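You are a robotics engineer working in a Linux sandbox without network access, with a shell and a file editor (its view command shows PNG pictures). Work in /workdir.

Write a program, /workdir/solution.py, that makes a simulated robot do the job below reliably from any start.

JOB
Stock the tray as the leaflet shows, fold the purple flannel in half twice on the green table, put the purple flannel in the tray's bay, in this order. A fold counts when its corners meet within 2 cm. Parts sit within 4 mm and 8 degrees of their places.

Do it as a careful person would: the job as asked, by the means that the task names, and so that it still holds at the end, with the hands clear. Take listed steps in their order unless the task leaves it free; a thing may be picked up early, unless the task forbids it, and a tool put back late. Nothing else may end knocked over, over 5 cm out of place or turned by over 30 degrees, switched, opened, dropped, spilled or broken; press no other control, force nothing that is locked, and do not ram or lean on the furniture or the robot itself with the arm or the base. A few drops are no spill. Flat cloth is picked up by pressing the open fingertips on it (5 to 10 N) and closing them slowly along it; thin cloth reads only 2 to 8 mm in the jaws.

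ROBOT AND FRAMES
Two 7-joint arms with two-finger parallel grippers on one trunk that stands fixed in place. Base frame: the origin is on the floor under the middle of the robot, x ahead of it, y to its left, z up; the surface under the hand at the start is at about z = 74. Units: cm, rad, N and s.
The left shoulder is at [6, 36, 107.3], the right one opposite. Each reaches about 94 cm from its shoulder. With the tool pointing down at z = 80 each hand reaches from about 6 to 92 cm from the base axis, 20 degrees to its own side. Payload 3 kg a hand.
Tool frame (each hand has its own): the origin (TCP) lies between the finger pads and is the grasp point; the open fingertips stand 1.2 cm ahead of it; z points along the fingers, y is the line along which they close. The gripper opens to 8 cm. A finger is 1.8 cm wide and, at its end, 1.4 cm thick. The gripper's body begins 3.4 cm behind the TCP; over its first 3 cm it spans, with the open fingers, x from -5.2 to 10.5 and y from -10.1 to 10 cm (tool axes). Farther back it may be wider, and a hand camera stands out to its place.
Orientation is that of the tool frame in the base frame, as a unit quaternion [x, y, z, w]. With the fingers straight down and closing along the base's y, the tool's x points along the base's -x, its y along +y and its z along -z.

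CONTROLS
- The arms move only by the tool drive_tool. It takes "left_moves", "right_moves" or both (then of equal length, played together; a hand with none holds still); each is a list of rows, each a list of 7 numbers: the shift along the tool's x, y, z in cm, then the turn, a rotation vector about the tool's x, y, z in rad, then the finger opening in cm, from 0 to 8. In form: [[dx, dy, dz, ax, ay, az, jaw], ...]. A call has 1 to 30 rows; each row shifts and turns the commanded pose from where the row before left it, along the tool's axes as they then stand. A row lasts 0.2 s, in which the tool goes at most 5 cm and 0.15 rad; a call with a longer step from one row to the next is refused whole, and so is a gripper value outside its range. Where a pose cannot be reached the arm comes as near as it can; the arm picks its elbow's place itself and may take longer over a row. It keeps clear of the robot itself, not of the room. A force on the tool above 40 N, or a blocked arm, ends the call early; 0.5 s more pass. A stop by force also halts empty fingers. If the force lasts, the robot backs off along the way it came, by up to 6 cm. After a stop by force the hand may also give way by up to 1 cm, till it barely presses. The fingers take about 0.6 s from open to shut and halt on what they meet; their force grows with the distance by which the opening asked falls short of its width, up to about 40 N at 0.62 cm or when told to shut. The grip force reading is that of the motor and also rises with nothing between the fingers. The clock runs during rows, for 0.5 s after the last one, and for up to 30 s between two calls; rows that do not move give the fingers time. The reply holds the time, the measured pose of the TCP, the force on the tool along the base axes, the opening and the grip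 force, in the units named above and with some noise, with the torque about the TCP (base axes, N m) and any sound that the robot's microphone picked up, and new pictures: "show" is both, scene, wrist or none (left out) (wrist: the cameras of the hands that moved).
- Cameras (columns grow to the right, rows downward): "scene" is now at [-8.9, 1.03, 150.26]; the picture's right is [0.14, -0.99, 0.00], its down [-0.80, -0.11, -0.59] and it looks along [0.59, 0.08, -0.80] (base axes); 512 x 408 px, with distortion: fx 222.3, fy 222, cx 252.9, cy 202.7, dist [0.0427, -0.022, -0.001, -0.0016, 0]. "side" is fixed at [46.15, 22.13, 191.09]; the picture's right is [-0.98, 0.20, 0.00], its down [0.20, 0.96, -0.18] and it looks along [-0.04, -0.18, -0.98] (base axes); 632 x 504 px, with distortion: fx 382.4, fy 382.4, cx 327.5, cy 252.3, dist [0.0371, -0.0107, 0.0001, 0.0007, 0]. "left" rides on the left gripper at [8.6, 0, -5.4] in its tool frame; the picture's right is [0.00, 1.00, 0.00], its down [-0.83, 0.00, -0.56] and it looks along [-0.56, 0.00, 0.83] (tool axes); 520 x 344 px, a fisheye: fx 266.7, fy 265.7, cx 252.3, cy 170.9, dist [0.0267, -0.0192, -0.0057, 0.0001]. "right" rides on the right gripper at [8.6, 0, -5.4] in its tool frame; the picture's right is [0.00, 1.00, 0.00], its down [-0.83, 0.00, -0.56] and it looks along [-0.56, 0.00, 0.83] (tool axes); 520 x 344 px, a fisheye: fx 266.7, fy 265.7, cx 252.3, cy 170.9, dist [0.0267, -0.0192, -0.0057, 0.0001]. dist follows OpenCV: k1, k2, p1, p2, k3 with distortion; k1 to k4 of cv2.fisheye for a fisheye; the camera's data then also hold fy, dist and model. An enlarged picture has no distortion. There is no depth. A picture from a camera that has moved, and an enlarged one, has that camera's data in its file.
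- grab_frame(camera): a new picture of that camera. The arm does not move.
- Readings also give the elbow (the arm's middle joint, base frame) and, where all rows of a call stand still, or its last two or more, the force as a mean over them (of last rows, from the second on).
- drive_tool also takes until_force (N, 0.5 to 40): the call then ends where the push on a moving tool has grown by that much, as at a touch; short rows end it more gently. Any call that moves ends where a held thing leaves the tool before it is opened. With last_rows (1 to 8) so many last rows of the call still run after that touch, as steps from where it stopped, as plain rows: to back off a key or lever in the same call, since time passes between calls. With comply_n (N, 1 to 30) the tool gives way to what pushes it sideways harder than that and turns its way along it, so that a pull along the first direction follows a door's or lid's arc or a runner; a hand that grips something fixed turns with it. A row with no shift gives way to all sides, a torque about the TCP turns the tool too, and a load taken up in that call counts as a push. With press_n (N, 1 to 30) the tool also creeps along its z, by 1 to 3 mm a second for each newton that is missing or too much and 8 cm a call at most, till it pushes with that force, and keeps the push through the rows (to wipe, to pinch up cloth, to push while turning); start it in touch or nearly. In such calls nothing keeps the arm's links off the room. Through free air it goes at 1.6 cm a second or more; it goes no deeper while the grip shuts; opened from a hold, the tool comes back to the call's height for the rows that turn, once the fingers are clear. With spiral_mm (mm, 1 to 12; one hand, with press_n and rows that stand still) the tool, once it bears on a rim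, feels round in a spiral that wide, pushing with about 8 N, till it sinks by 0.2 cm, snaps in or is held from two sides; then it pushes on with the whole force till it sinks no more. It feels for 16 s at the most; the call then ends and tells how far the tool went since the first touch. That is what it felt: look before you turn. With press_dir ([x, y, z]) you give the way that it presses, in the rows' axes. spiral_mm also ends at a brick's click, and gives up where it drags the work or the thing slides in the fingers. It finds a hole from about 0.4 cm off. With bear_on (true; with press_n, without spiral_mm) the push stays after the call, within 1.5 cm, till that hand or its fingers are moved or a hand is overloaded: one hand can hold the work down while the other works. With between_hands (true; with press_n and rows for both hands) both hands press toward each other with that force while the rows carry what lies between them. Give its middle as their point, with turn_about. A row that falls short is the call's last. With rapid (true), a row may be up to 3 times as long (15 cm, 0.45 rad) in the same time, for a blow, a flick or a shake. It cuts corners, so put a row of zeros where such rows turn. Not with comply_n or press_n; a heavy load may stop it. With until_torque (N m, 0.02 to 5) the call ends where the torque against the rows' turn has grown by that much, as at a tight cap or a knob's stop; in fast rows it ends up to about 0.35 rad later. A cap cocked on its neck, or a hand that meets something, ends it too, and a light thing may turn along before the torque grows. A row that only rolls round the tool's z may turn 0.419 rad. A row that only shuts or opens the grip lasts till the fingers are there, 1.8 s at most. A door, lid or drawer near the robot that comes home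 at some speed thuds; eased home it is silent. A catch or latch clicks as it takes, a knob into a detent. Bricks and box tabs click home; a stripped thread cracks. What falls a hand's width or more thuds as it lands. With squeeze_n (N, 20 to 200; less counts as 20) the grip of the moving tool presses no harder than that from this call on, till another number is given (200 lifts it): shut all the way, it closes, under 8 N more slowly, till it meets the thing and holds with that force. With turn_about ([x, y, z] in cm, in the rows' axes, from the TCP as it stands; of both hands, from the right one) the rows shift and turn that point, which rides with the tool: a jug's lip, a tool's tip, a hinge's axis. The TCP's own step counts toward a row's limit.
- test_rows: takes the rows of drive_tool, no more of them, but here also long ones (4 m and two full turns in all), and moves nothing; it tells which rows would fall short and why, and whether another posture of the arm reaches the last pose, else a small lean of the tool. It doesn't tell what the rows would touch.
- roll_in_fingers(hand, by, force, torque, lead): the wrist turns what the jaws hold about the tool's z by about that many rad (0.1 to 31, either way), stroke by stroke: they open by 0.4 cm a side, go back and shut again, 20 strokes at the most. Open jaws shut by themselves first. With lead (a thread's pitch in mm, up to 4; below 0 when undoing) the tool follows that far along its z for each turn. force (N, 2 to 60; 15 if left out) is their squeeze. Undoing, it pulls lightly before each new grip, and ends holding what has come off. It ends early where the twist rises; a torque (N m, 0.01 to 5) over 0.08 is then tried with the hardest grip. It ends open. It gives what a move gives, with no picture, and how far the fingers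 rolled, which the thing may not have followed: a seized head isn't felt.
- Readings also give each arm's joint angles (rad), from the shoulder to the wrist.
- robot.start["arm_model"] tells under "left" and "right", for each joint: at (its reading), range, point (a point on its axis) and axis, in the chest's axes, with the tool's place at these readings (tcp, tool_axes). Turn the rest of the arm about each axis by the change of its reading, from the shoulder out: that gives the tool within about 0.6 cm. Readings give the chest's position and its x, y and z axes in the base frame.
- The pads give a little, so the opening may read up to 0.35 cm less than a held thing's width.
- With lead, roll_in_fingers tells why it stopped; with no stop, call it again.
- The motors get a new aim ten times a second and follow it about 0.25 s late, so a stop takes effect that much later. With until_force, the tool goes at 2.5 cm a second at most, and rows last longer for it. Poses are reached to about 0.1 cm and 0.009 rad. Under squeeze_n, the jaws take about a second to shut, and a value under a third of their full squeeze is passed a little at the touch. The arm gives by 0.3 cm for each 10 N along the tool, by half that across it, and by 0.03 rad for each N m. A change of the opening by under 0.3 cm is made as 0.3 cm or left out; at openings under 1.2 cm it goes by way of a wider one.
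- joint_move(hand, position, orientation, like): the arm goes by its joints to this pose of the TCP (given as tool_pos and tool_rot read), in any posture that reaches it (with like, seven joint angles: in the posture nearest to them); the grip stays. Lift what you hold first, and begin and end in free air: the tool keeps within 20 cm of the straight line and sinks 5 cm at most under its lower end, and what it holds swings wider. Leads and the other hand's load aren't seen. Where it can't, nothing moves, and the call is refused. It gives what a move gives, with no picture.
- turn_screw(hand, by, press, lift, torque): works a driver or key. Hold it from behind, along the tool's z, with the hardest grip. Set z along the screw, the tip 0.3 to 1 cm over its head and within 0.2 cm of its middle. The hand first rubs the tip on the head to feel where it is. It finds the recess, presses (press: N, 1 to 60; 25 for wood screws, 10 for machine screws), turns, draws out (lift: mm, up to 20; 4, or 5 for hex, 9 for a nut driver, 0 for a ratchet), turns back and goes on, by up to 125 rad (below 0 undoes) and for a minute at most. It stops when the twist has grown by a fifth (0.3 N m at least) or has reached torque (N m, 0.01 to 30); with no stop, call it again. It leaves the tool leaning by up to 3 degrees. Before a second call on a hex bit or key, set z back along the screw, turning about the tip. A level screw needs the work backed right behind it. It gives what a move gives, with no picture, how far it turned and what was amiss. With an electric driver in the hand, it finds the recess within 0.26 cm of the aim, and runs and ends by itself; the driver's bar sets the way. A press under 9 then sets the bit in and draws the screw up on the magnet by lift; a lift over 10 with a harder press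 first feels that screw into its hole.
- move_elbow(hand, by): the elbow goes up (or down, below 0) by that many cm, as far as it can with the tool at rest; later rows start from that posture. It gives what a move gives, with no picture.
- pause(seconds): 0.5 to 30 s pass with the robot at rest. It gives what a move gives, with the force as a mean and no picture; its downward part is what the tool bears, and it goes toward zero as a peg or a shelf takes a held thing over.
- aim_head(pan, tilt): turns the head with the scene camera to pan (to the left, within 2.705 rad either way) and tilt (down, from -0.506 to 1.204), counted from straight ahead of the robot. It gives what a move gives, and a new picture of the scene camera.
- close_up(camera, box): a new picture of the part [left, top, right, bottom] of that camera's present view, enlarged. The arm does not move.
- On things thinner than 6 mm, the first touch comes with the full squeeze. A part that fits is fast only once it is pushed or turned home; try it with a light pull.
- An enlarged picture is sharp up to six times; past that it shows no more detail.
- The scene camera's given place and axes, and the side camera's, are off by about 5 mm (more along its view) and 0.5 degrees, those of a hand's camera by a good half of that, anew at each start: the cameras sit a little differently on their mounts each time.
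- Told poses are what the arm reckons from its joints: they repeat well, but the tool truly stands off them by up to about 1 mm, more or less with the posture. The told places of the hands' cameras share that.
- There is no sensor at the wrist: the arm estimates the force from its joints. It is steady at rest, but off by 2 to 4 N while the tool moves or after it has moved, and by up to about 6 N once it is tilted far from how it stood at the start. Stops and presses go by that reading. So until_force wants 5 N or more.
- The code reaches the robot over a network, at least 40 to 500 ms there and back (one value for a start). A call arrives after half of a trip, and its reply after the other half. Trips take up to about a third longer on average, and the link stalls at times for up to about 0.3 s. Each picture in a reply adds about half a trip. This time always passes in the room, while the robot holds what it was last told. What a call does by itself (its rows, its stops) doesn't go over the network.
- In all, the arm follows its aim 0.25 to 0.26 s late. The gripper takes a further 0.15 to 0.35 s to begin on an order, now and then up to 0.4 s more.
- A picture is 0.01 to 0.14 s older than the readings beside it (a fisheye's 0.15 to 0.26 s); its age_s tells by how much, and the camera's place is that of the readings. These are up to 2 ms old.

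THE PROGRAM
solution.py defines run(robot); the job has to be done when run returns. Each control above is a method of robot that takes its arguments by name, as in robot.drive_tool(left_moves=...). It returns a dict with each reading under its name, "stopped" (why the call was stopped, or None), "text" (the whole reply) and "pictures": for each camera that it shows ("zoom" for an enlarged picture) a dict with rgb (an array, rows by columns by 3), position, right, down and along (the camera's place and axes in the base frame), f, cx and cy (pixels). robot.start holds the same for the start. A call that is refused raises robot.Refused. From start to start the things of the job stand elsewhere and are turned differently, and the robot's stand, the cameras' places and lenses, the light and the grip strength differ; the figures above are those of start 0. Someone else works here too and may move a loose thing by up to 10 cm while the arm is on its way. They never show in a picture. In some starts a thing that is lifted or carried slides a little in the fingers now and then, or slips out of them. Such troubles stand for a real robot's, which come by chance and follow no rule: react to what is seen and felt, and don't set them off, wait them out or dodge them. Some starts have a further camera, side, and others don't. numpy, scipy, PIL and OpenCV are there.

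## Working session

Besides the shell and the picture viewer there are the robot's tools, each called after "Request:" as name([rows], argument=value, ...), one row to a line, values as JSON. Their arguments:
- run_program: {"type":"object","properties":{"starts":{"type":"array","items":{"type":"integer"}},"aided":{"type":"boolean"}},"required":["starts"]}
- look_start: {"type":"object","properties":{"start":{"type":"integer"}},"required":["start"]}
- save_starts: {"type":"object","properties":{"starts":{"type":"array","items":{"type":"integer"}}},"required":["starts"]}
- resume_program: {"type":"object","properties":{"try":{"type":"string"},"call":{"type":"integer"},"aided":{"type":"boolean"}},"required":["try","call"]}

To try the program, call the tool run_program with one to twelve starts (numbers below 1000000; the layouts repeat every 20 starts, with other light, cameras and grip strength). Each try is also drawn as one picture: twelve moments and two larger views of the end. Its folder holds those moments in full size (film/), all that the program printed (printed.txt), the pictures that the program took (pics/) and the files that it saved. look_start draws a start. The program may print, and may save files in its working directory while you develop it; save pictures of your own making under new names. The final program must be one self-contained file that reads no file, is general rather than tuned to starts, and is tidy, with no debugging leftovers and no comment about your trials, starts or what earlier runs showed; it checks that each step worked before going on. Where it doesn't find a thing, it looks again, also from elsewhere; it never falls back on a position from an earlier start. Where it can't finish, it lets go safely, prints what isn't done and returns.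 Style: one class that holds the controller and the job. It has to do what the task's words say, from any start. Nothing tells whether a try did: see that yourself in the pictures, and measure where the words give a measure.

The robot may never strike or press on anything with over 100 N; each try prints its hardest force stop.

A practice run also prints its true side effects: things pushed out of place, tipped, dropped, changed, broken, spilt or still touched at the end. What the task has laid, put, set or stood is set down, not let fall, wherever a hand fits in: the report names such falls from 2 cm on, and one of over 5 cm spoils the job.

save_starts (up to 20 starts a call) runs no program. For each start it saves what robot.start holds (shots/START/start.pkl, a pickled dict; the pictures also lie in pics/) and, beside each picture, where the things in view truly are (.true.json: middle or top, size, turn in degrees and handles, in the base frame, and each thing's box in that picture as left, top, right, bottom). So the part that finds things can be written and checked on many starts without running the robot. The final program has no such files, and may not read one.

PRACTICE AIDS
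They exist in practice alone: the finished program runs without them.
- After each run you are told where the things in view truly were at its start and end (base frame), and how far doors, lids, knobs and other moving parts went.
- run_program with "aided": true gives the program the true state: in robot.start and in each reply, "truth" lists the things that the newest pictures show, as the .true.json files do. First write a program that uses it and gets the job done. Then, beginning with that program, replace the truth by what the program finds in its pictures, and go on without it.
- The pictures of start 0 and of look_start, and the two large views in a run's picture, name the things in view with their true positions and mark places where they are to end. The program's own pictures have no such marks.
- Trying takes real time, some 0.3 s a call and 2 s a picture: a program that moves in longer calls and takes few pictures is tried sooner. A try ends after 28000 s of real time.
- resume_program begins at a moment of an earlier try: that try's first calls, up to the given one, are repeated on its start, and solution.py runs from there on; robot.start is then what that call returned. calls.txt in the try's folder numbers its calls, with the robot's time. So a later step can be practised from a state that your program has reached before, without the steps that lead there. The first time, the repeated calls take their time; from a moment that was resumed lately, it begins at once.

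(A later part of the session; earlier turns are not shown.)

Request:
run_program(starts=[74,75,76,77,78,79,80,81,82,83,84,85], aided=true)

```text
start 74: the program ran to its end; ended at 1517 s after 638 calls; force stops 0; side effects: none; picture: runs/030_start74/film.png
truly, at the start (base frame, cm): little green bottle middle [43.3, 39.1, 78.0], turned -157.0 degrees; little pink bottle middle [56.3, -18.3, 78.0], turned 91.0 degrees; little black bottle middle [44.4, 33.2, 78.0], turned -180.0 degrees; little yellow bottle middle [38.3, 26.5, 78.0], turned -133.0 degrees; blue tumbler middle [41.5, 18.6, 78.0], turned -94.0 degrees; soap dish middle [42.3, 6.9, 75.0], turned -64.0 degrees; guest soap middle [47.2, -19.7, 75.2], turned -180.0 degrees; purple flannel middle [57.8, -38.4, 75.7], its own corners [[55.1, -33.5, 74.3], [47.2, -46.8, 74.4], [53.1, -46.6, 76.2], [71.3, -35.2, 74.3]], 37% lying open; green table top [73.4, -10.0, 74.0], turned -90.0 degrees; tray's bay top [60.4, 9.8, 74.6], turned -90.0 degrees; welcome tray middle [60.4, 17.0, 75.4], turned -90.0 degrees
truly, at the end (base frame, cm): little green bottle middle [68.6, 32.2, 78.6], turned -89.0 degrees; little pink bottle middle [63.1, 32.1, 78.6], turned -89.0 degrees; little black bottle middle [57.8, 32.2, 78.6], turned -88.0 degrees; little yellow bottle middle [52.4, 32.1, 78.6], turned -92.0 degrees; blue tumbler middle [65.6, 25.2, 78.6], turned -128.0 degrees; soap dish middle [55.4, 25.1, 75.6], turned 91.0 degrees; guest soap middle [55.4, 25.2, 76.3], turned -89.0 degrees; purple flannel middle [46.2, -22.6, 74.6], its own corners [[39.9, -37.8, 74.5], [40.0, -36.6, 76.0], [39.5, -8.5, 76.1], [38.1, -8.3, 74.3]], 51% lying open; green table top [73.4,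 -10.0, 74.0], turned -90.0 degrees; tray's bay top [60.4, 9.8, 74.6], turned -90.0 degrees
Not in its place: the folded flannel

start 75: the program ran to its end; ended at 674 s after 362 calls; force stops 0; side effects: none; picture: runs/030_start75/film.png
truly, at the start (base frame, cm): little green bottle middle [43.4, 38.5, 78.0], turned -68.0 degrees; little pink bottle middle [36.0, 20.3, 78.0], turned 125.0 degrees; little black bottle middle [35.2, -7.0, 78.0], turned 99.0 degrees; little yellow bottle middle [36.7, 42.7, 78.0], turned -166.0 degrees; blue tumbler middle [38.0, 7.5, 78.0], turned -135.0 degrees; soap dish middle [37.8, -34.0, 75.0], turned -170.0 degrees; guest soap middle [54.3, -12.7, 75.2], turned -31.0 degrees; purple flannel middle [50.8, -41.7, 75.7], its own corners [[48.4, -35.9, 74.3], [38.5, -48.8, 74.4], [45.2, -49.9, 74.9], [63.7, -41.3, 74.3]], 37% lying open; green table top [68.4, -15.0, 74.0], turned -90.0 degrees; tray's bay top [55.4, 4.8, 74.6], turned -90.0 degrees; welcome tray middle [55.4, 12.0, 75.4], turned -90.0 degrees; leaflet middle [86.4, 11.1, 87.3], turned -103.0 degrees
truly, at the end (base frame, cm): little green bottle middle [63.5, 27.1, 78.6], turned -91.0 degrees; little pink bottle middle [58.2, 27.3, 78.6], turned -89.0 degrees; little black bottle middle [52.8, 27.3, 78.6], turned -87.0 degrees; little yellow bottle middle [47.4, 27.2, 78.6], turned -89.0 degrees; blue tumbler middle [60.5, 20.3, 78.6], turned -103.0 degrees; soap dish middle [55.4, 4.9, 75.6], turned -120.0 degrees; guest soap middle [54.6, -11.5, 75.2], turned -47.0 degrees; purple flannel middle [55.6, 5.1, 76.9], its own corners [[50.5, 13.1, 76.7], [50.1, 13.8, 76.0], [51.4, 13.2, 75.0], [51.0, 12.5, 74.9]], 23%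 lying open; green table top [68.4, -15.0, 74.0], turned -90.0 degrees; tray's bay top [55.4, 4.8, 74.6], turned -90.0 degrees
Not in its place: the dish, the soap

start 76: the program ran to its end; ended at 2327 s after 1098 calls; force stops 0; side effects: none; picture: runs/030_start76/film.png
truly, at the start (base frame, cm): little green bottle middle [30.0, 39.3, 78.0], turned -135.0 degrees; little pink bottle middle [31.2, -9.8, 78.0], turned 179.0 degrees; little black bottle middle [41.2, 50.3, 78.0], turned -158.0 degrees; little yellow bottle middle [35.4, 28.2, 78.0], turned 110.0 degrees; blue tumbler middle [27.1, 27.5, 78.0], turned -51.0 degrees; soap dish middle [41.8, 2.4, 75.0], turned 158.0 degrees; guest soap middle [31.5, 1.5, 75.2], turned 69.0 degrees; purple flannel middle [49.6, -22.9, 75.6], its own corners [[47.2, -18.3, 74.3], [39.2, -31.8, 74.4], [44.3, -29.8, 75.4], [62.2, -19.4, 74.3]], 36% lying open; green table top [63.4, 0.0, 74.0], turned -90.0 degrees; tray's bay top [50.4, 19.8, 74.6], turned -90.0 degrees; welcome tray middle [50.4, 27.0, 75.4], turned -90.0 degrees; leaflet middle [79.8, 37.5, 87.3], turned -104.0 degrees
truly, at the end (base frame, cm): little green bottle middle [58.6, 42.5, 78.6], turned -89.0 degrees; little pink bottle middle [53.3, 42.4, 78.6], turned -89.0 degrees; little black bottle middle [47.9, 42.4, 78.6], turned -91.0 degrees; little yellow bottle middle [42.5, 42.6, 78.6], turned -91.0 degrees; blue tumbler middle [48.6, 13.8, 78.2], turned -23.0 degrees; soap dish middle [45.6, 35.5, 75.6], turned 90.0 degrees; guest soap middle [45.6, 35.6, 76.3], turned 92.0 degrees; purple flannel middle [50.3, 21.2, 76.0], its own corners [[43.7, 28.0, 75.0], [44.2, 29.4, 75.5], [43.1, 28.5, 76.2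], [45.0, 28.6, 77.0]], 25% lying open; green table top [63.4, 0.0, 74.0], turned -90.0 degrees; tray's bay top [50.4, 20.2, 74.6], turned -90.0 degrees
Not in its place: the tumbler

start 77: the program ran to its end; ended at 1092 s after 496 calls; force stops 0; side effects: none; picture: runs/030_start77/film.png
truly, at the start (base frame, cm): little green bottle middle [51.0, 51.1, 78.0], turned 87.0 degrees; little pink bottle middle [61.5, -8.4, 78.0], turned -116.0 degrees; little black bottle middle [44.9, 22.3, 78.0], turned 69.0 degrees; little yellow bottle middle [42.5, 50.9, 78.0], turned 15.0 degrees; blue tumbler middle [48.5, -20.8, 78.0], turned 77.0 degrees; soap dish middle [42.4, 10.2, 75.0], turned -164.0 degrees; guest soap middle [38.8, 0.3, 75.2], turned 16.0 degrees; purple flannel middle [52.8, -32.1, 75.7], its own corners [[47.9, -29.3, 74.3], [48.2, -45.4, 74.4], [54.5, -42.1, 74.8], [62.6, -22.4, 74.3]], 38% lying open; green table top [73.4, -5.0, 74.0], turned -90.0 degrees; tray's bay top [60.4, 14.8, 74.6], turned -90.0 degrees; welcome tray middle [60.4, 22.0, 75.4], turned -90.0 degrees; leaflet middle [94.4, 21.7, 87.3], turned -97.0 degrees
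truly, at the end (base frame, cm): little green bottle middle [68.6, 37.1, 78.6], turned -90.0 degrees; little pink bottle middle [63.2, 37.2, 78.6], turned -93.0 degrees; little black bottle middle [57.8, 37.2, 78.6], turned -89.0 degrees; little yellow bottle middle [52.4, 37.1, 78.6], turned -89.0 degrees; blue tumbler middle [65.6, 30.2, 78.6], turned 137.0 degrees; soap dish middle [55.5, 30.1, 75.6], turned -89.0 degrees; guest soap middle [55.5, 30.1, 76.3], turned 90.0 degrees; purple flannel middle [59.8, 15.5, 76.3], its own corners [[53.6, 23.0, 75.4], [53.1, 22.8, 77.7], [52.2, 19.3, 75.3], [54.2, 22.8, 74.9]], 23% lying open; green table top [73.4, -5.0, 74.0], turned -90.0 degrees; tray's bay top [60.4, 14.8, 74.6], turned -90.0 degrees
The tray is stocked and holds the folded flannel.

start 78: the program ran to its end; ended at 1746 s after 811 calls; force stops 0; side effects: none; picture: runs/030_start78/film.png
truly, at the start (base frame, cm): little green bottle middle [40.8, 52.5, 78.0], turned 133.0 degrees; little pink bottle middle [50.4, 0.5, 78.0], turned -60.0 degrees; little black bottle middle [35.7, 40.7, 78.0], turned -48.0 degrees; little yellow bottle middle [32.1, 34.9, 78.0], turned -175.0 degrees; blue tumbler middle [38.8, 26.2, 78.0], turned -99.0 degrees; soap dish middle [33.9, 11.9, 75.0], turned -89.0 degrees; guest soap middle [37.1, -10.5, 75.2], turned 75.0 degrees; purple flannel middle [54.7, -32.0, 75.5], its own corners [[49.8, -28.6, 74.3], [50.5, -45.6, 74.4], [54.8, -41.8, 74.8], [65.3, -23.3, 74.3]], 39% lying open; green table top [68.4, 0.0, 74.0], turned -90.0 degrees; tray's bay top [55.4, 19.8, 74.6], turned -90.0 degrees; welcome tray middle [55.4, 27.0, 75.4], turned -90.0 degrees; leaflet middle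 [80.7, 25.6, 87.3], turned -95.0 degrees
truly, at the end (base frame, cm): little green bottle middle [63.5, 42.1, 78.6], turned -89.0 degrees; little pink bottle middle [58.2, 42.1, 78.6], turned -92.0 degrees; little black bottle middle [52.8, 42.2, 78.6], turned -90.0 degrees; little yellow bottle middle [47.4, 42.1, 78.6], turned -92.0 degrees; blue tumbler middle [60.6, 35.3, 78.6], turned -131.0 degrees; soap dish middle [50.5, 35.3, 75.6], turned 91.0 degrees; guest soap middle [50.5, 35.1, 76.3], turned 90.0 degrees; purple flannel middle [53.0, -1.1, 75.4], its own corners [[52.6, -4.4, 74.3], [48.7, 8.7, 74.9], [42.3, 0.8, 78.3], [60.8, 8.7, 74.7]], 35% lying open; green table top [68.4, 0.0, 74.0], turned -90.0 degrees; tray's bay top [55.4, 19.8, 74.6], turned -90.0 degrees
Not in its place: the folded flannel

start 79: the program ran to its end; ended at 1226 s after 615 calls; force stops 0; side effects: none; picture: runs/030_start79/film.png
truly, at the start (base frame, cm): little green bottle middle [46.3, 31.5, 78.0], turned 82.0 degrees; little pink bottle middle [56.0, 46.0, 78.0], turned 150.0 degrees; little black bottle middle [43.0, 45.0, 78.0], turned 141.0 degrees; little yellow bottle middle [40.8, 22.1, 78.0], turned 45.0 degrees; blue tumbler middle [40.8, 13.8, 78.0], turned 114.0 degrees; soap dish middle [46.3, -11.8, 75.0], turned 123.0 degrees; guest soap middle [57.0, -3.7, 75.2], turned -114.0 degrees; purple flannel middle [58.2, -38.4, 75.6], its own corners [[54.1, -34.9, 74.3], [51.7, -50.6, 74.4], [56.5, -48.5, 74.9], [70.0, -31.2, 74.3]], 38% lying open; green table top [73.4, -5.0, 74.0], turned -90.0 degrees; tray's bay top [60.4, 14.9, 74.6], turned -90.0 degrees; welcome tray middle [60.4, 22.0, 75.4], turned -90.0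 degrees; leaflet middle [96.7, 19.7, 87.3], turned -101.0 degrees
truly, at the end (base frame, cm): little green bottle middle [68.5, 37.1, 78.6], turned -88.0 degrees; little pink bottle middle [63.1, 37.3, 78.6], turned -88.0 degrees; little black bottle middle [57.8, 37.3, 78.6], turned -88.0 degrees; little yellow bottle middle [52.3, 37.1, 78.6], turned -91.0 degrees; blue tumbler middle [65.6, 30.2, 78.6], turned 147.0 degrees; soap dish middle [55.5, 30.2, 75.6], turned -89.0 degrees; guest soap middle [55.5, 30.2, 76.3], turned -91.0 degrees; purple flannel middle [60.1, 15.1, 76.2], its own corners [[54.4, 23.0, 75.6], [54.2, 23.9, 77.1], [54.7, 22.4, 77.4], [55.7, 21.9, 74.9]], 25% lying open; green table top [73.4, -5.0, 74.0], turned -90.0 degrees; tray's bay top [60.4, 14.8, 74.6], turned -90.0 degrees
The tray is stocked and holds the folded flannel.

start 80: the program ran to its end; ended at 1535 s after 777 calls; force stops 0; side effects: none; picture: runs/030_start80/film.png
truly, at the start (base frame, cm): little green bottle middle [38.7, 25.8, 78.0], turned 131.0 degrees; little pink bottle middle [53.0, -13.8, 78.0], turned 29.0 degrees; little black bottle middle [50.1, 39.7, 78.0], turned -39.0 degrees; little yellow bottle middle [46.9, -9.6, 78.0], turned 63.0 degrees; blue tumbler middle [36.1, 17.1, 78.0], turned -81.0 degrees; soap dish middle [35.9, 4.8, 75.0], turned 129.0 degrees; guest soap middle [40.2, -19.9, 75.2], turned 29.0 degrees; purple flannel middle [51.2, -33.7, 75.5], its own corners [[45.9, -31.4, 74.3], [48.0, -47.5, 74.4], [53.7, -43.0, 75.0], [59.5, -22.6, 74.3]], 39% lying open; green table top [68.4, -10.0, 74.0], turned -90.0 degrees; tray's bay top [55.4, 9.8, 74.6], turned -90.0 degrees; welcome tray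 middle [55.4, 17.0, 75.4], turned -90.0 degrees; leaflet middle [77.8, 30.3, 87.3], turned -90.0 degrees
truly, at the end (base frame, cm): little green bottle middle [63.5, 32.3, 78.6], turned -89.0 degrees; little pink bottle middle [58.2, 32.1, 78.6], turned -87.0 degrees; little black bottle middle [52.8, 32.2, 78.6], turned -89.0 degrees; little yellow bottle middle [47.4, 32.2, 78.6], turned -89.0 degrees; blue tumbler middle [60.6, 25.2, 78.6], turned -108.0 degrees; soap dish middle [55.4, 9.8, 75.6], turned 149.0 degrees; guest soap middle [31.0, -18.0, 75.2], turned 21.0 degrees; purple flannel middle [52.3, -25.5, 74.3], its own corners [[71.6, -21.4, 74.7], [49.5, -5.4, 74.7], [32.4, -27.8, 75.0], [55.5, -44.1, 74.3]], 97% lying open; green table top [68.4, -10.0, 74.0], turned -90.0 degrees; tray's bay top [55.4, 9.8, 74.6], turned -90.0 degrees
Not in its place: the dish, the soap, the folded flannel

start 81: the program ran to its end; ended at 800 s after 386 calls; force stops 0; side effects: none; picture: runs/030_start81/film.png
truly, at the start (base frame, cm): little green bottle middle [46.1, 49.2, 78.0], turned -56.0 degrees; little pink bottle middle [51.2, 25.7, 78.0], turned 8.0 degrees; little black bottle middle [49.3, 41.3, 78.0], turned 30.0 degrees; little yellow bottle middle [53.4, 50.7, 78.0], turned 14.0 degrees; blue tumbler middle [64.8, 0.8, 78.0], turned -139.0 degrees; soap dish middle [50.6, 15.1, 75.0], turned -174.0 degrees; guest soap middle [58.8, -10.0, 75.2], turned 40.0 degrees; purple flannel middle [73.5, -24.1, 75.7], its own corners [[69.6, -19.5, 74.3], [63.4, -34.2, 74.4], [72.5, -31.4, 75.1], [85.6, -18.3, 74.3]], 38% lying open; green table top [83.4, 0.0, 74.0], turned -90.0 degrees; tray's bay top [70.4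, 19.8, 74.6], turned -90.0 degrees; welcome tray middle [70.4, 27.0, 75.4], turned -90.0 degrees
truly, at the end (base frame, cm): little green bottle middle [78.6, 42.1, 78.6], turned -89.0 degrees; little pink bottle middle [73.2, 42.1, 78.6], turned -93.0 degrees; little black bottle middle [67.6, 42.3, 78.6], turned -91.0 degrees; little yellow bottle middle [62.4, 42.1, 78.6], turned -92.0 degrees; blue tumbler middle [75.6, 35.2, 78.6], turned -103.0 degrees; soap dish middle [65.4, 35.1, 75.6], turned -89.0 degrees; guest soap middle [65.5, 35.2, 76.3], turned 91.0 degrees; purple flannel middle [69.5, 20.2, 76.2], its own corners [[62.8, 27.2, 76.3], [63.1, 28.4, 76.1], [63.2, 27.5, 75.1], [64.5, 27.5, 74.9]], 25% lying open; green table top [83.4, 0.0, 74.0], turned -90.0 degrees; tray's bay top [70.4, 19.8, 74.6], turned -90.0 degrees
The tray is stocked and holds the folded flannel.

start 82: the program ran to its end; ended at 1018 s after 492 calls; force stops 0; side effects: none; picture: runs/030_start82/film.png
truly, at the start (base frame, cm): little green bottle middle [58.2, 55.4, 78.0], turned -56.0 degrees; little pink bottle middle [39.1, 16.6, 78.0], turned -89.0 degrees; little black bottle middle [43.3, 51.1, 78.0], turned 84.0 degrees; little yellow bottle middle [43.6, 24.1, 78.0], turned 106.0 degrees; blue tumbler middle [39.4, 37.2, 78.0], turned -2.0 degrees; soap dish middle [40.3, 6.9, 75.0], turned 65.0 degrees; guest soap middle [47.7, -7.1, 75.2], turned -67.0 degrees; purple flannel middle [63.6, -27.2, 75.5], its own corners [[61.7, -21.7, 74.3], [51.4, -34.0, 74.4], [57.7, -36.2, 74.3], [76.8, -26.5, 74.3]], 39% lying open; green table top [73.4, 0.0, 74.0], turned -90.0 degrees; tray's bay top [60.4, 19.9, 74.6], turned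 -90.0 degrees; welcome tray middle [60.4, 27.0, 75.4], turned -90.0 degrees; leaflet middle [88.6, 35.3, 87.3], turned -90.0 degrees
truly, at the end (base frame, cm): little green bottle middle [68.5, 42.2, 78.6], turned -90.0 degrees; little pink bottle middle [63.2, 42.1, 78.6], turned -92.0 degrees; little black bottle middle [57.8, 42.2, 78.6], turned -91.0 degrees; little yellow bottle middle [52.4, 42.2, 78.6], turned -88.0 degrees; blue tumbler middle [65.6, 35.2, 78.6], turned -31.0 degrees; soap dish middle [55.5, 35.1, 75.6], turned -89.0 degrees; guest soap middle [55.4, 35.2, 76.3], turned 92.0 degrees; purple flannel middle [59.4, 20.5, 76.2], its own corners [[53.5, 27.4, 74.9], [52.9, 27.7, 76.3], [52.5, 27.7, 75.7], [54.0, 28.4, 75.0]], 24% lying open; green table top [73.4, 0.0, 74.0], turned -90.0 degrees; tray's bay top [60.4, 19.8, 74.6], turned -90.0 degrees
The tray is stocked and holds the folded flannel.

start 83: the program ran to its end; ended at 588 s after 302 calls; force stops 0; side effects: none; picture: runs/030_start83/film.png
truly, at the start (base frame, cm): little green bottle middle [50.6, 54.3, 78.0], turned 170.0 degrees; little pink bottle middle [38.9, 34.5, 78.0], turned 73.0 degrees; little black bottle middle [32.6, 32.2, 78.0], turned -124.0 degrees; little yellow bottle middle [34.8, 43.4, 78.0], turned -115.0 degrees; blue tumbler middle [38.2, 22.4, 78.0], turned -110.0 degrees; soap dish middle [37.1, 14.3, 75.0], turned -78.0 degrees; guest soap middle [46.4, 0.0, 75.2], turned 138.0 degrees; purple flannel middle [56.1, -26.9, 76.0], its own corners [[52.6, -22.4, 74.3], [49.3, -35.6, 75.9], [54.9, -35.1, 77.4], [68.5, -22.1, 74.3]], 34% lying open; green table top [68.4, 5.0, 74.0], turned -90.0 degrees; tray's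 bay top [55.4, 24.8, 74.6], turned -90.0 degrees; welcome tray middle [55.4, 32.0, 75.4], turned -90.0 degrees; leaflet middle [87.0, 37.6, 87.3], turned -86.0 degrees
truly, at the end (base frame, cm): little green bottle middle [63.6, 47.2, 78.6], turned -90.0 degrees; little pink bottle middle [58.2, 47.3, 78.6], turned -87.0 degrees; little black bottle middle [52.8, 47.1, 78.6], turned -92.0 degrees; little yellow bottle middle [47.4, 47.2, 78.6], turned -89.0 degrees; blue tumbler middle [60.5, 40.1, 78.6], turned -81.0 degrees; soap dish middle [50.4, 40.2, 75.6], turned 91.0 degrees; guest soap middle [50.4, 40.1, 76.3], turned -90.0 degrees; purple flannel middle [55.2, 25.5, 76.1], its own corners [[49.8, 33.4, 75.4], [48.4, 33.4, 76.4], [49.9, 32.9, 76.6], [49.8, 32.9, 74.9]], 25% lying open; green table top [68.4, 5.0, 74.0], turned -90.0 degrees; tray's bay top [55.4, 24.8, 74.6], turned -90.0 degrees
The tray is stocked and holds the folded flannel.

start 84: the program ran to its end; ended at 979 s after 463 calls; force stops 0; side effects: none; picture: runs/030_start84/film.png
truly, at the start (base frame, cm): little green bottle middle [39.4, 11.0, 78.0], turned 143.0 degrees; little pink bottle middle [38.3, 37.4, 78.0], turned -60.0 degrees; little black bottle middle [40.8, 17.6, 78.0], turned 5.0 degrees; little yellow bottle middle [38.1, 50.6, 78.0], turned -32.0 degrees; blue tumbler middle [49.1, -3.2, 78.0], turned 36.0 degrees; soap dish middle [35.1, 25.9, 75.0], turned 10.0 degrees; guest soap middle [41.1, 1.7, 75.2], turned -179.0 degrees; purple flannel middle [51.1, -22.9, 75.6], its own corners [[46.7, -19.5, 74.3], [44.3, -35.5, 74.4], [50.0, -32.8, 74.9], [62.5, -14.4, 74.3]], 38% lying open; green table top [68.4, 5.0,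 74.0], turned -90.0 degrees; tray's bay top [55.4, 24.8, 74.6], turned -90.0 degrees; welcome tray middle [55.4, 32.0, 75.4], turned -90.0 degrees; leaflet middle [88.8, 22.7, 87.3], turned -73.0 degrees
truly, at the end (base frame, cm): little green bottle middle [63.6, 47.1, 78.6], turned -89.0 degrees; little pink bottle middle [58.2, 47.1, 78.6], turned -93.0 degrees; little black bottle middle [52.7, 47.1, 78.6], turned -91.0 degrees; little yellow bottle middle [47.4, 47.2, 78.6], turned -89.0 degrees; blue tumbler middle [60.7, 40.2, 78.6], turned 93.0 degrees; soap dish middle [50.5, 40.1, 75.6], turned -90.0 degrees; guest soap middle [50.4, 40.3, 76.3], turned -89.0 degrees; purple flannel middle [54.8, 25.8, 76.1], its own corners [[49.0, 33.9, 76.4], [48.9, 33.6, 74.9], [48.4, 32.8, 74.9], [49.1, 33.6, 77.7]], 25% lying open; green table top [68.4, 5.0, 74.0], turned -90.0 degrees; tray's bay top [55.4, 24.8, 74.6], turned -90.0 degrees
The tray is stocked and holds the folded flannel.

start 85: the program ran to its end; ended at 1621 s after 688 calls; force stops 0; side effects: none; picture: runs/030_start85/film.png
truly, at the start (base frame, cm): little green bottle middle [40.3, 41.5, 78.0], turned 28.0 degrees; little pink bottle middle [32.2, 32.5, 78.0], turned -89.0 degrees; little black bottle middle [35.1, 41.7, 78.0], turned -120.0 degrees; little yellow bottle middle [30.7, 25.0, 78.0], turned 122.0 degrees; blue tumbler middle [36.3, 16.6, 78.0], turned -85.0 degrees; soap dish middle [38.8, 29.1, 75.0], turned -165.0 degrees; guest soap middle [36.8, 3.5, 75.2], turned 164.0 degrees; purple flannel middle [47.6, -34.4, 75.7], its own corners [[44.0, -30.0, 74.3], [37.0, -44.0, 74.4], [46.4, -41.7, 75.0], [59.8, -29.4, 74.3]], 39%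 lying open; green table top [68.4, -5.0, 74.0], turned -90.0 degrees; tray's bay top [55.4, 14.9, 74.6], turned -90.0 degrees; welcome tray middle [55.4, 22.0, 75.4], turned -90.0 degrees; leaflet middle [87.7, 11.8, 87.3], turned -106.0 degrees
truly, at the end (base frame, cm): little green bottle middle [63.5, 37.1, 78.6], turned -88.0 degrees; little pink bottle middle [58.2, 37.1, 78.6], turned -92.0 degrees; little black bottle middle [52.8, 37.2, 78.6], turned -88.0 degrees; little yellow bottle middle [47.3, 37.3, 78.6], turned -88.0 degrees; blue tumbler middle [60.7, 30.2, 78.6], turned -56.0 degrees; soap dish middle [50.5, 30.2, 75.6], turned -89.0 degrees; guest soap middle [50.4, 30.3, 76.3], turned -92.0 degrees; purple flannel middle [48.4, -20.8, 74.7], its own corners [[47.4, -18.7, 74.3], [63.0, -34.3, 75.5], [34.5, -32.4, 74.4], [35.4, -5.2, 74.3]], 79% lying open; green table top [68.4, -5.0, 74.0], turned -90.0 degrees; tray's bay top [55.4, 14.8, 74.6], turned -90.0 degrees
Not in its place: the folded flannel
```

```bash
cd /workdir && ls runs | tail -15 && wc -l src/*.py && cat build.py
```

```text
027_start70
028_start65
029_start65
030_start74
030_start75
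030_start76
030_start77
030_start78
030_start79
030_start80
030_start81
030_start82
030_start83
030_start84
030_start85
   113 src/a2_cloth.py
   571 src/a_vision.py
   100 src/b_plan.py
   698 src/c_job.py
   381 src/d_cloth.py
    41 src/e_main.py
    43 src/z_debug.py
  1947 total
import sys,re,glob
final='final' in sys.argv; main=[a for a in sys.argv[1:] if a.endswith('.py')]
F=['src/a_vision.py','src/a2_cloth.py','src/b_plan.py','src/c_job.py','src/d_cloth.py',main[0] if main else 'src/e_main.py']+([] if final else ['src/z_debug.py'])
import os
s=''.join(open(f).read() for f in F if os.path.exists(f))
if final: s=''.join(l for l in s.splitlines(True) if '#DBG' not in l)
open('solution.py','w').write(s);compile(s,'solution.py','exec');print(len(s.splitlines()),'lines')
```

```bash
cd /workdir && cat src/b_plan.py
```

```text
# ---------------------------------------------------------------- the robot's reach and grasps

SHOULDERS = {'left': np.array([6, 36, 107.3]), 'right': np.array([6, -36, 107.3])}
MID_ROLL = {'left': -45, 'right': 45}
PARKED = {'left': hand_pose((35, 65, 112), 0), 'right': hand_pose((35, -65, 112), 0)}
WAITING = hand_pose((61, 50, 96), -30)
OVER_PARTS = TABLE + 10
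UPRIGHT = 8
TRIES = 9
ROUNDS = 40
SOAP_LEAN = 9.5
HOVER = pose((0, 0, -7.5))
NUDGES = ((0, 0), (-0.13, 0), (0.13, 0), (0, 0), (0, 0.13), (0, -0.13), (-0.26, 0), (0.26, 0), (0, 0),
          (-0.15, 0.2), (-0.15, -0.2), (0.15, 0.2), (0.15, -0.2))


def wrist_roll(hand, X):
    """The hand's yaw, counted from the direction of the arm, within the last joint's range."""
    return wrap(yaw_and_lean(X)[0] - heading(X[:3, 3] - SHOULDERS[hand]), MID_ROLL[hand])


def reach_margin(hand, X):
    """How far the pose, and the way up from it, lie within the arm's reach; below zero if they don't."""
    arm = X[:3, 3] - 20.7 * X[:3, 2] - SHOULDERS[hand]
    wrist = arm - 8.8 * unit(np.cross(X[:3, 2], np.cross(UP, arm)))
    return min(norm((*wrist[:2], max(wrist[2], 0))) - 22, 70.3 - norm(wrist),
               (150 - abs(wrist_roll(hand, X) - MID_ROLL[hand])) / 5)


def corners_of(boxes):
    return np.vstack([apply(X, list(itertools.product(*zip(low, high)))) for X, low, high in boxes])


def route(hand, start, end, height):
    """Poses from start to end: up to the height, round the shoulder with the wrist in its range, and down."""
    shoulder = SHOULDERS[hand][:2]
    ends = [np.array([norm(X[:2, 3] - shoulder), heading(X[:2, 3] - shoulder), max(X[2, 3], height),
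                      wrist_roll(hand, X), *yaw_and_lean(X)[1]]) for X in (start, end)]
    count = int(max(apart(start, end)[0] / 4.2, abs(ends[1][1] + ends[1][3] - ends[0][1] - ends[0][3]) / 8)) + 2
    return [hand_pose(at(shoulder + radius * bearing(azimuth), z), azimuth + roll, lean)
            for radius, azimuth, z, roll, *lean in np.linspace(*ends, count)] + [end]


def grasp_family(point, yaws, width, opening, pitches, final=False):
    """Grasps as poses of the tool in the part's frame. Only final ones may take the part to its place."""
    return [SimpleNamespace(width=width, opening=opening, pitch=pitch, final=final and pitch == 0,
                            pose=hand_pose(point, yaw, pitch * bearing(yaw)) @ pose((0, 0, -0.4 * (abs(pitch) > 60))))
            for yaw in yaws for pitch in pitches]


def hand_at(X, grasp):
    """The hand's pose for a grasp of the part at X. The jaws stay level and right a leaning part as they shut."""
    Y = X @ grasp.pose
    return Y @ pose(turn=(-np.degrees(np.arctan(Y[2, 1] / (Y[2, 2] - 1e-9))), 0, 0))


PITCHES = (0, -22, 22, 35, -68, -78, -90, 90)
GRASPS = {
    **dict.fromkeys(BOTTLES, grasp_family((0, 0, 5.3), range(0, 360, 10), 2.62, 4.2, PITCHES, True)
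                    + [grasp for z in (1.3, 3.3, 5.3)
                       for grasp in grasp_family((0, 0, z), range(0, 360, 10), 2.62, 3.2, (-68, -90, 90, 115, -115, 65))]),
    'tumbler': grasp_family((0, 0, 6.5), range(0, 360, 15), 5.2, 7.0, PITCHES, True),
    'dish': (grasp_family((-3.57, 0, 2.15), (90, -90), 0.25, 2.2, (0,), True)
             + grasp_family((3.57, 0, 2.15), (90, -90), 0.25, 2.2, (0,), True)
             + grasp_family((-3.57, 0, 2.3), (90, -90), 0.25, 2.2, (-22, 22))
             + grasp_family((3.57, 0, 2.3), (90, -90), 0.25, 2.2, (-22, 22))
             + grasp_family((0, 0, 1.8), (0, 180), 4.95, 6.6, PITCHES[:4])),
    'soap': (grasp_family((0, 0, 2.9), (0, 180), 3.52, 5.2, (0,), True)
             + grasp_family((0, 0, 1.8), (0, 180), 3.52, 5.2, PITCHES[:4])
             + grasp_family((0, 0, 1.8), (90, -90), 5.52, 7.2, PITCHES[:4])
             + grasp_family((0, 0, 1.2), (90, -90), 5.52, 7.2, (-68, -78, 55))),
}

# By the number of layers: how far in from the rim the inner finger lands, the opening, the roll and the TCP's height.
PINCHES = {1: (4.0, 4.5, 0, TABLE + 1.35), 2: (4.0, 4.7, 7, TABLE + 1.55), 4: (5.5, 6.3, 12, TABLE + 2.02)}
SPAN = 25.0


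def pinch_pose(tip, inward, yaw, layers):
    """The pose in which the open fingers straddle the flannel's rim; they close along inward, looking about yaw."""
    bite, opening, roll, z = PINCHES[layers]
    return hand_pose(at(tip + (bite - opening / 2) * inward, z), wrap(heading(inward) + 90, yaw, 180), roll * inward)


def within_reach(hand, place, yaw, lean=(0, 0)):
    """The hand's pose there, leaning from or toward the shoulder as far as its reach needs."""
    outward = unit(np.array(place[:2]) - SHOULDERS[hand][:2])
    poses = [hand_pose(place, yaw, lean + extra * outward) for extra in sorted(range(-24, 29, 4), key=abs)]
    return max(poses, key=lambda X: min(reach_margin(hand, X), 1.5))


def side_by_side(poses):
    """Whether both arms get to their poses with ease, without one passing over the other hand or the chest."""
    ways = {hand: X[:2, 3] - SHOULDERS[hand][:2] for hand, X in poses.items()}
    between = poses['left'][:2, 3] - poses['right'][:2, 3]
    return heading(ways['left']) > -61 and all(
        reach_margin(hand, poses[hand]) > 1.8 and (between @ bearing(heading(way) + 90) > 18 or side * between @ way < 0)
        for (hand, way), side in zip(sorted(ways.items()), (1, -1)))
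```

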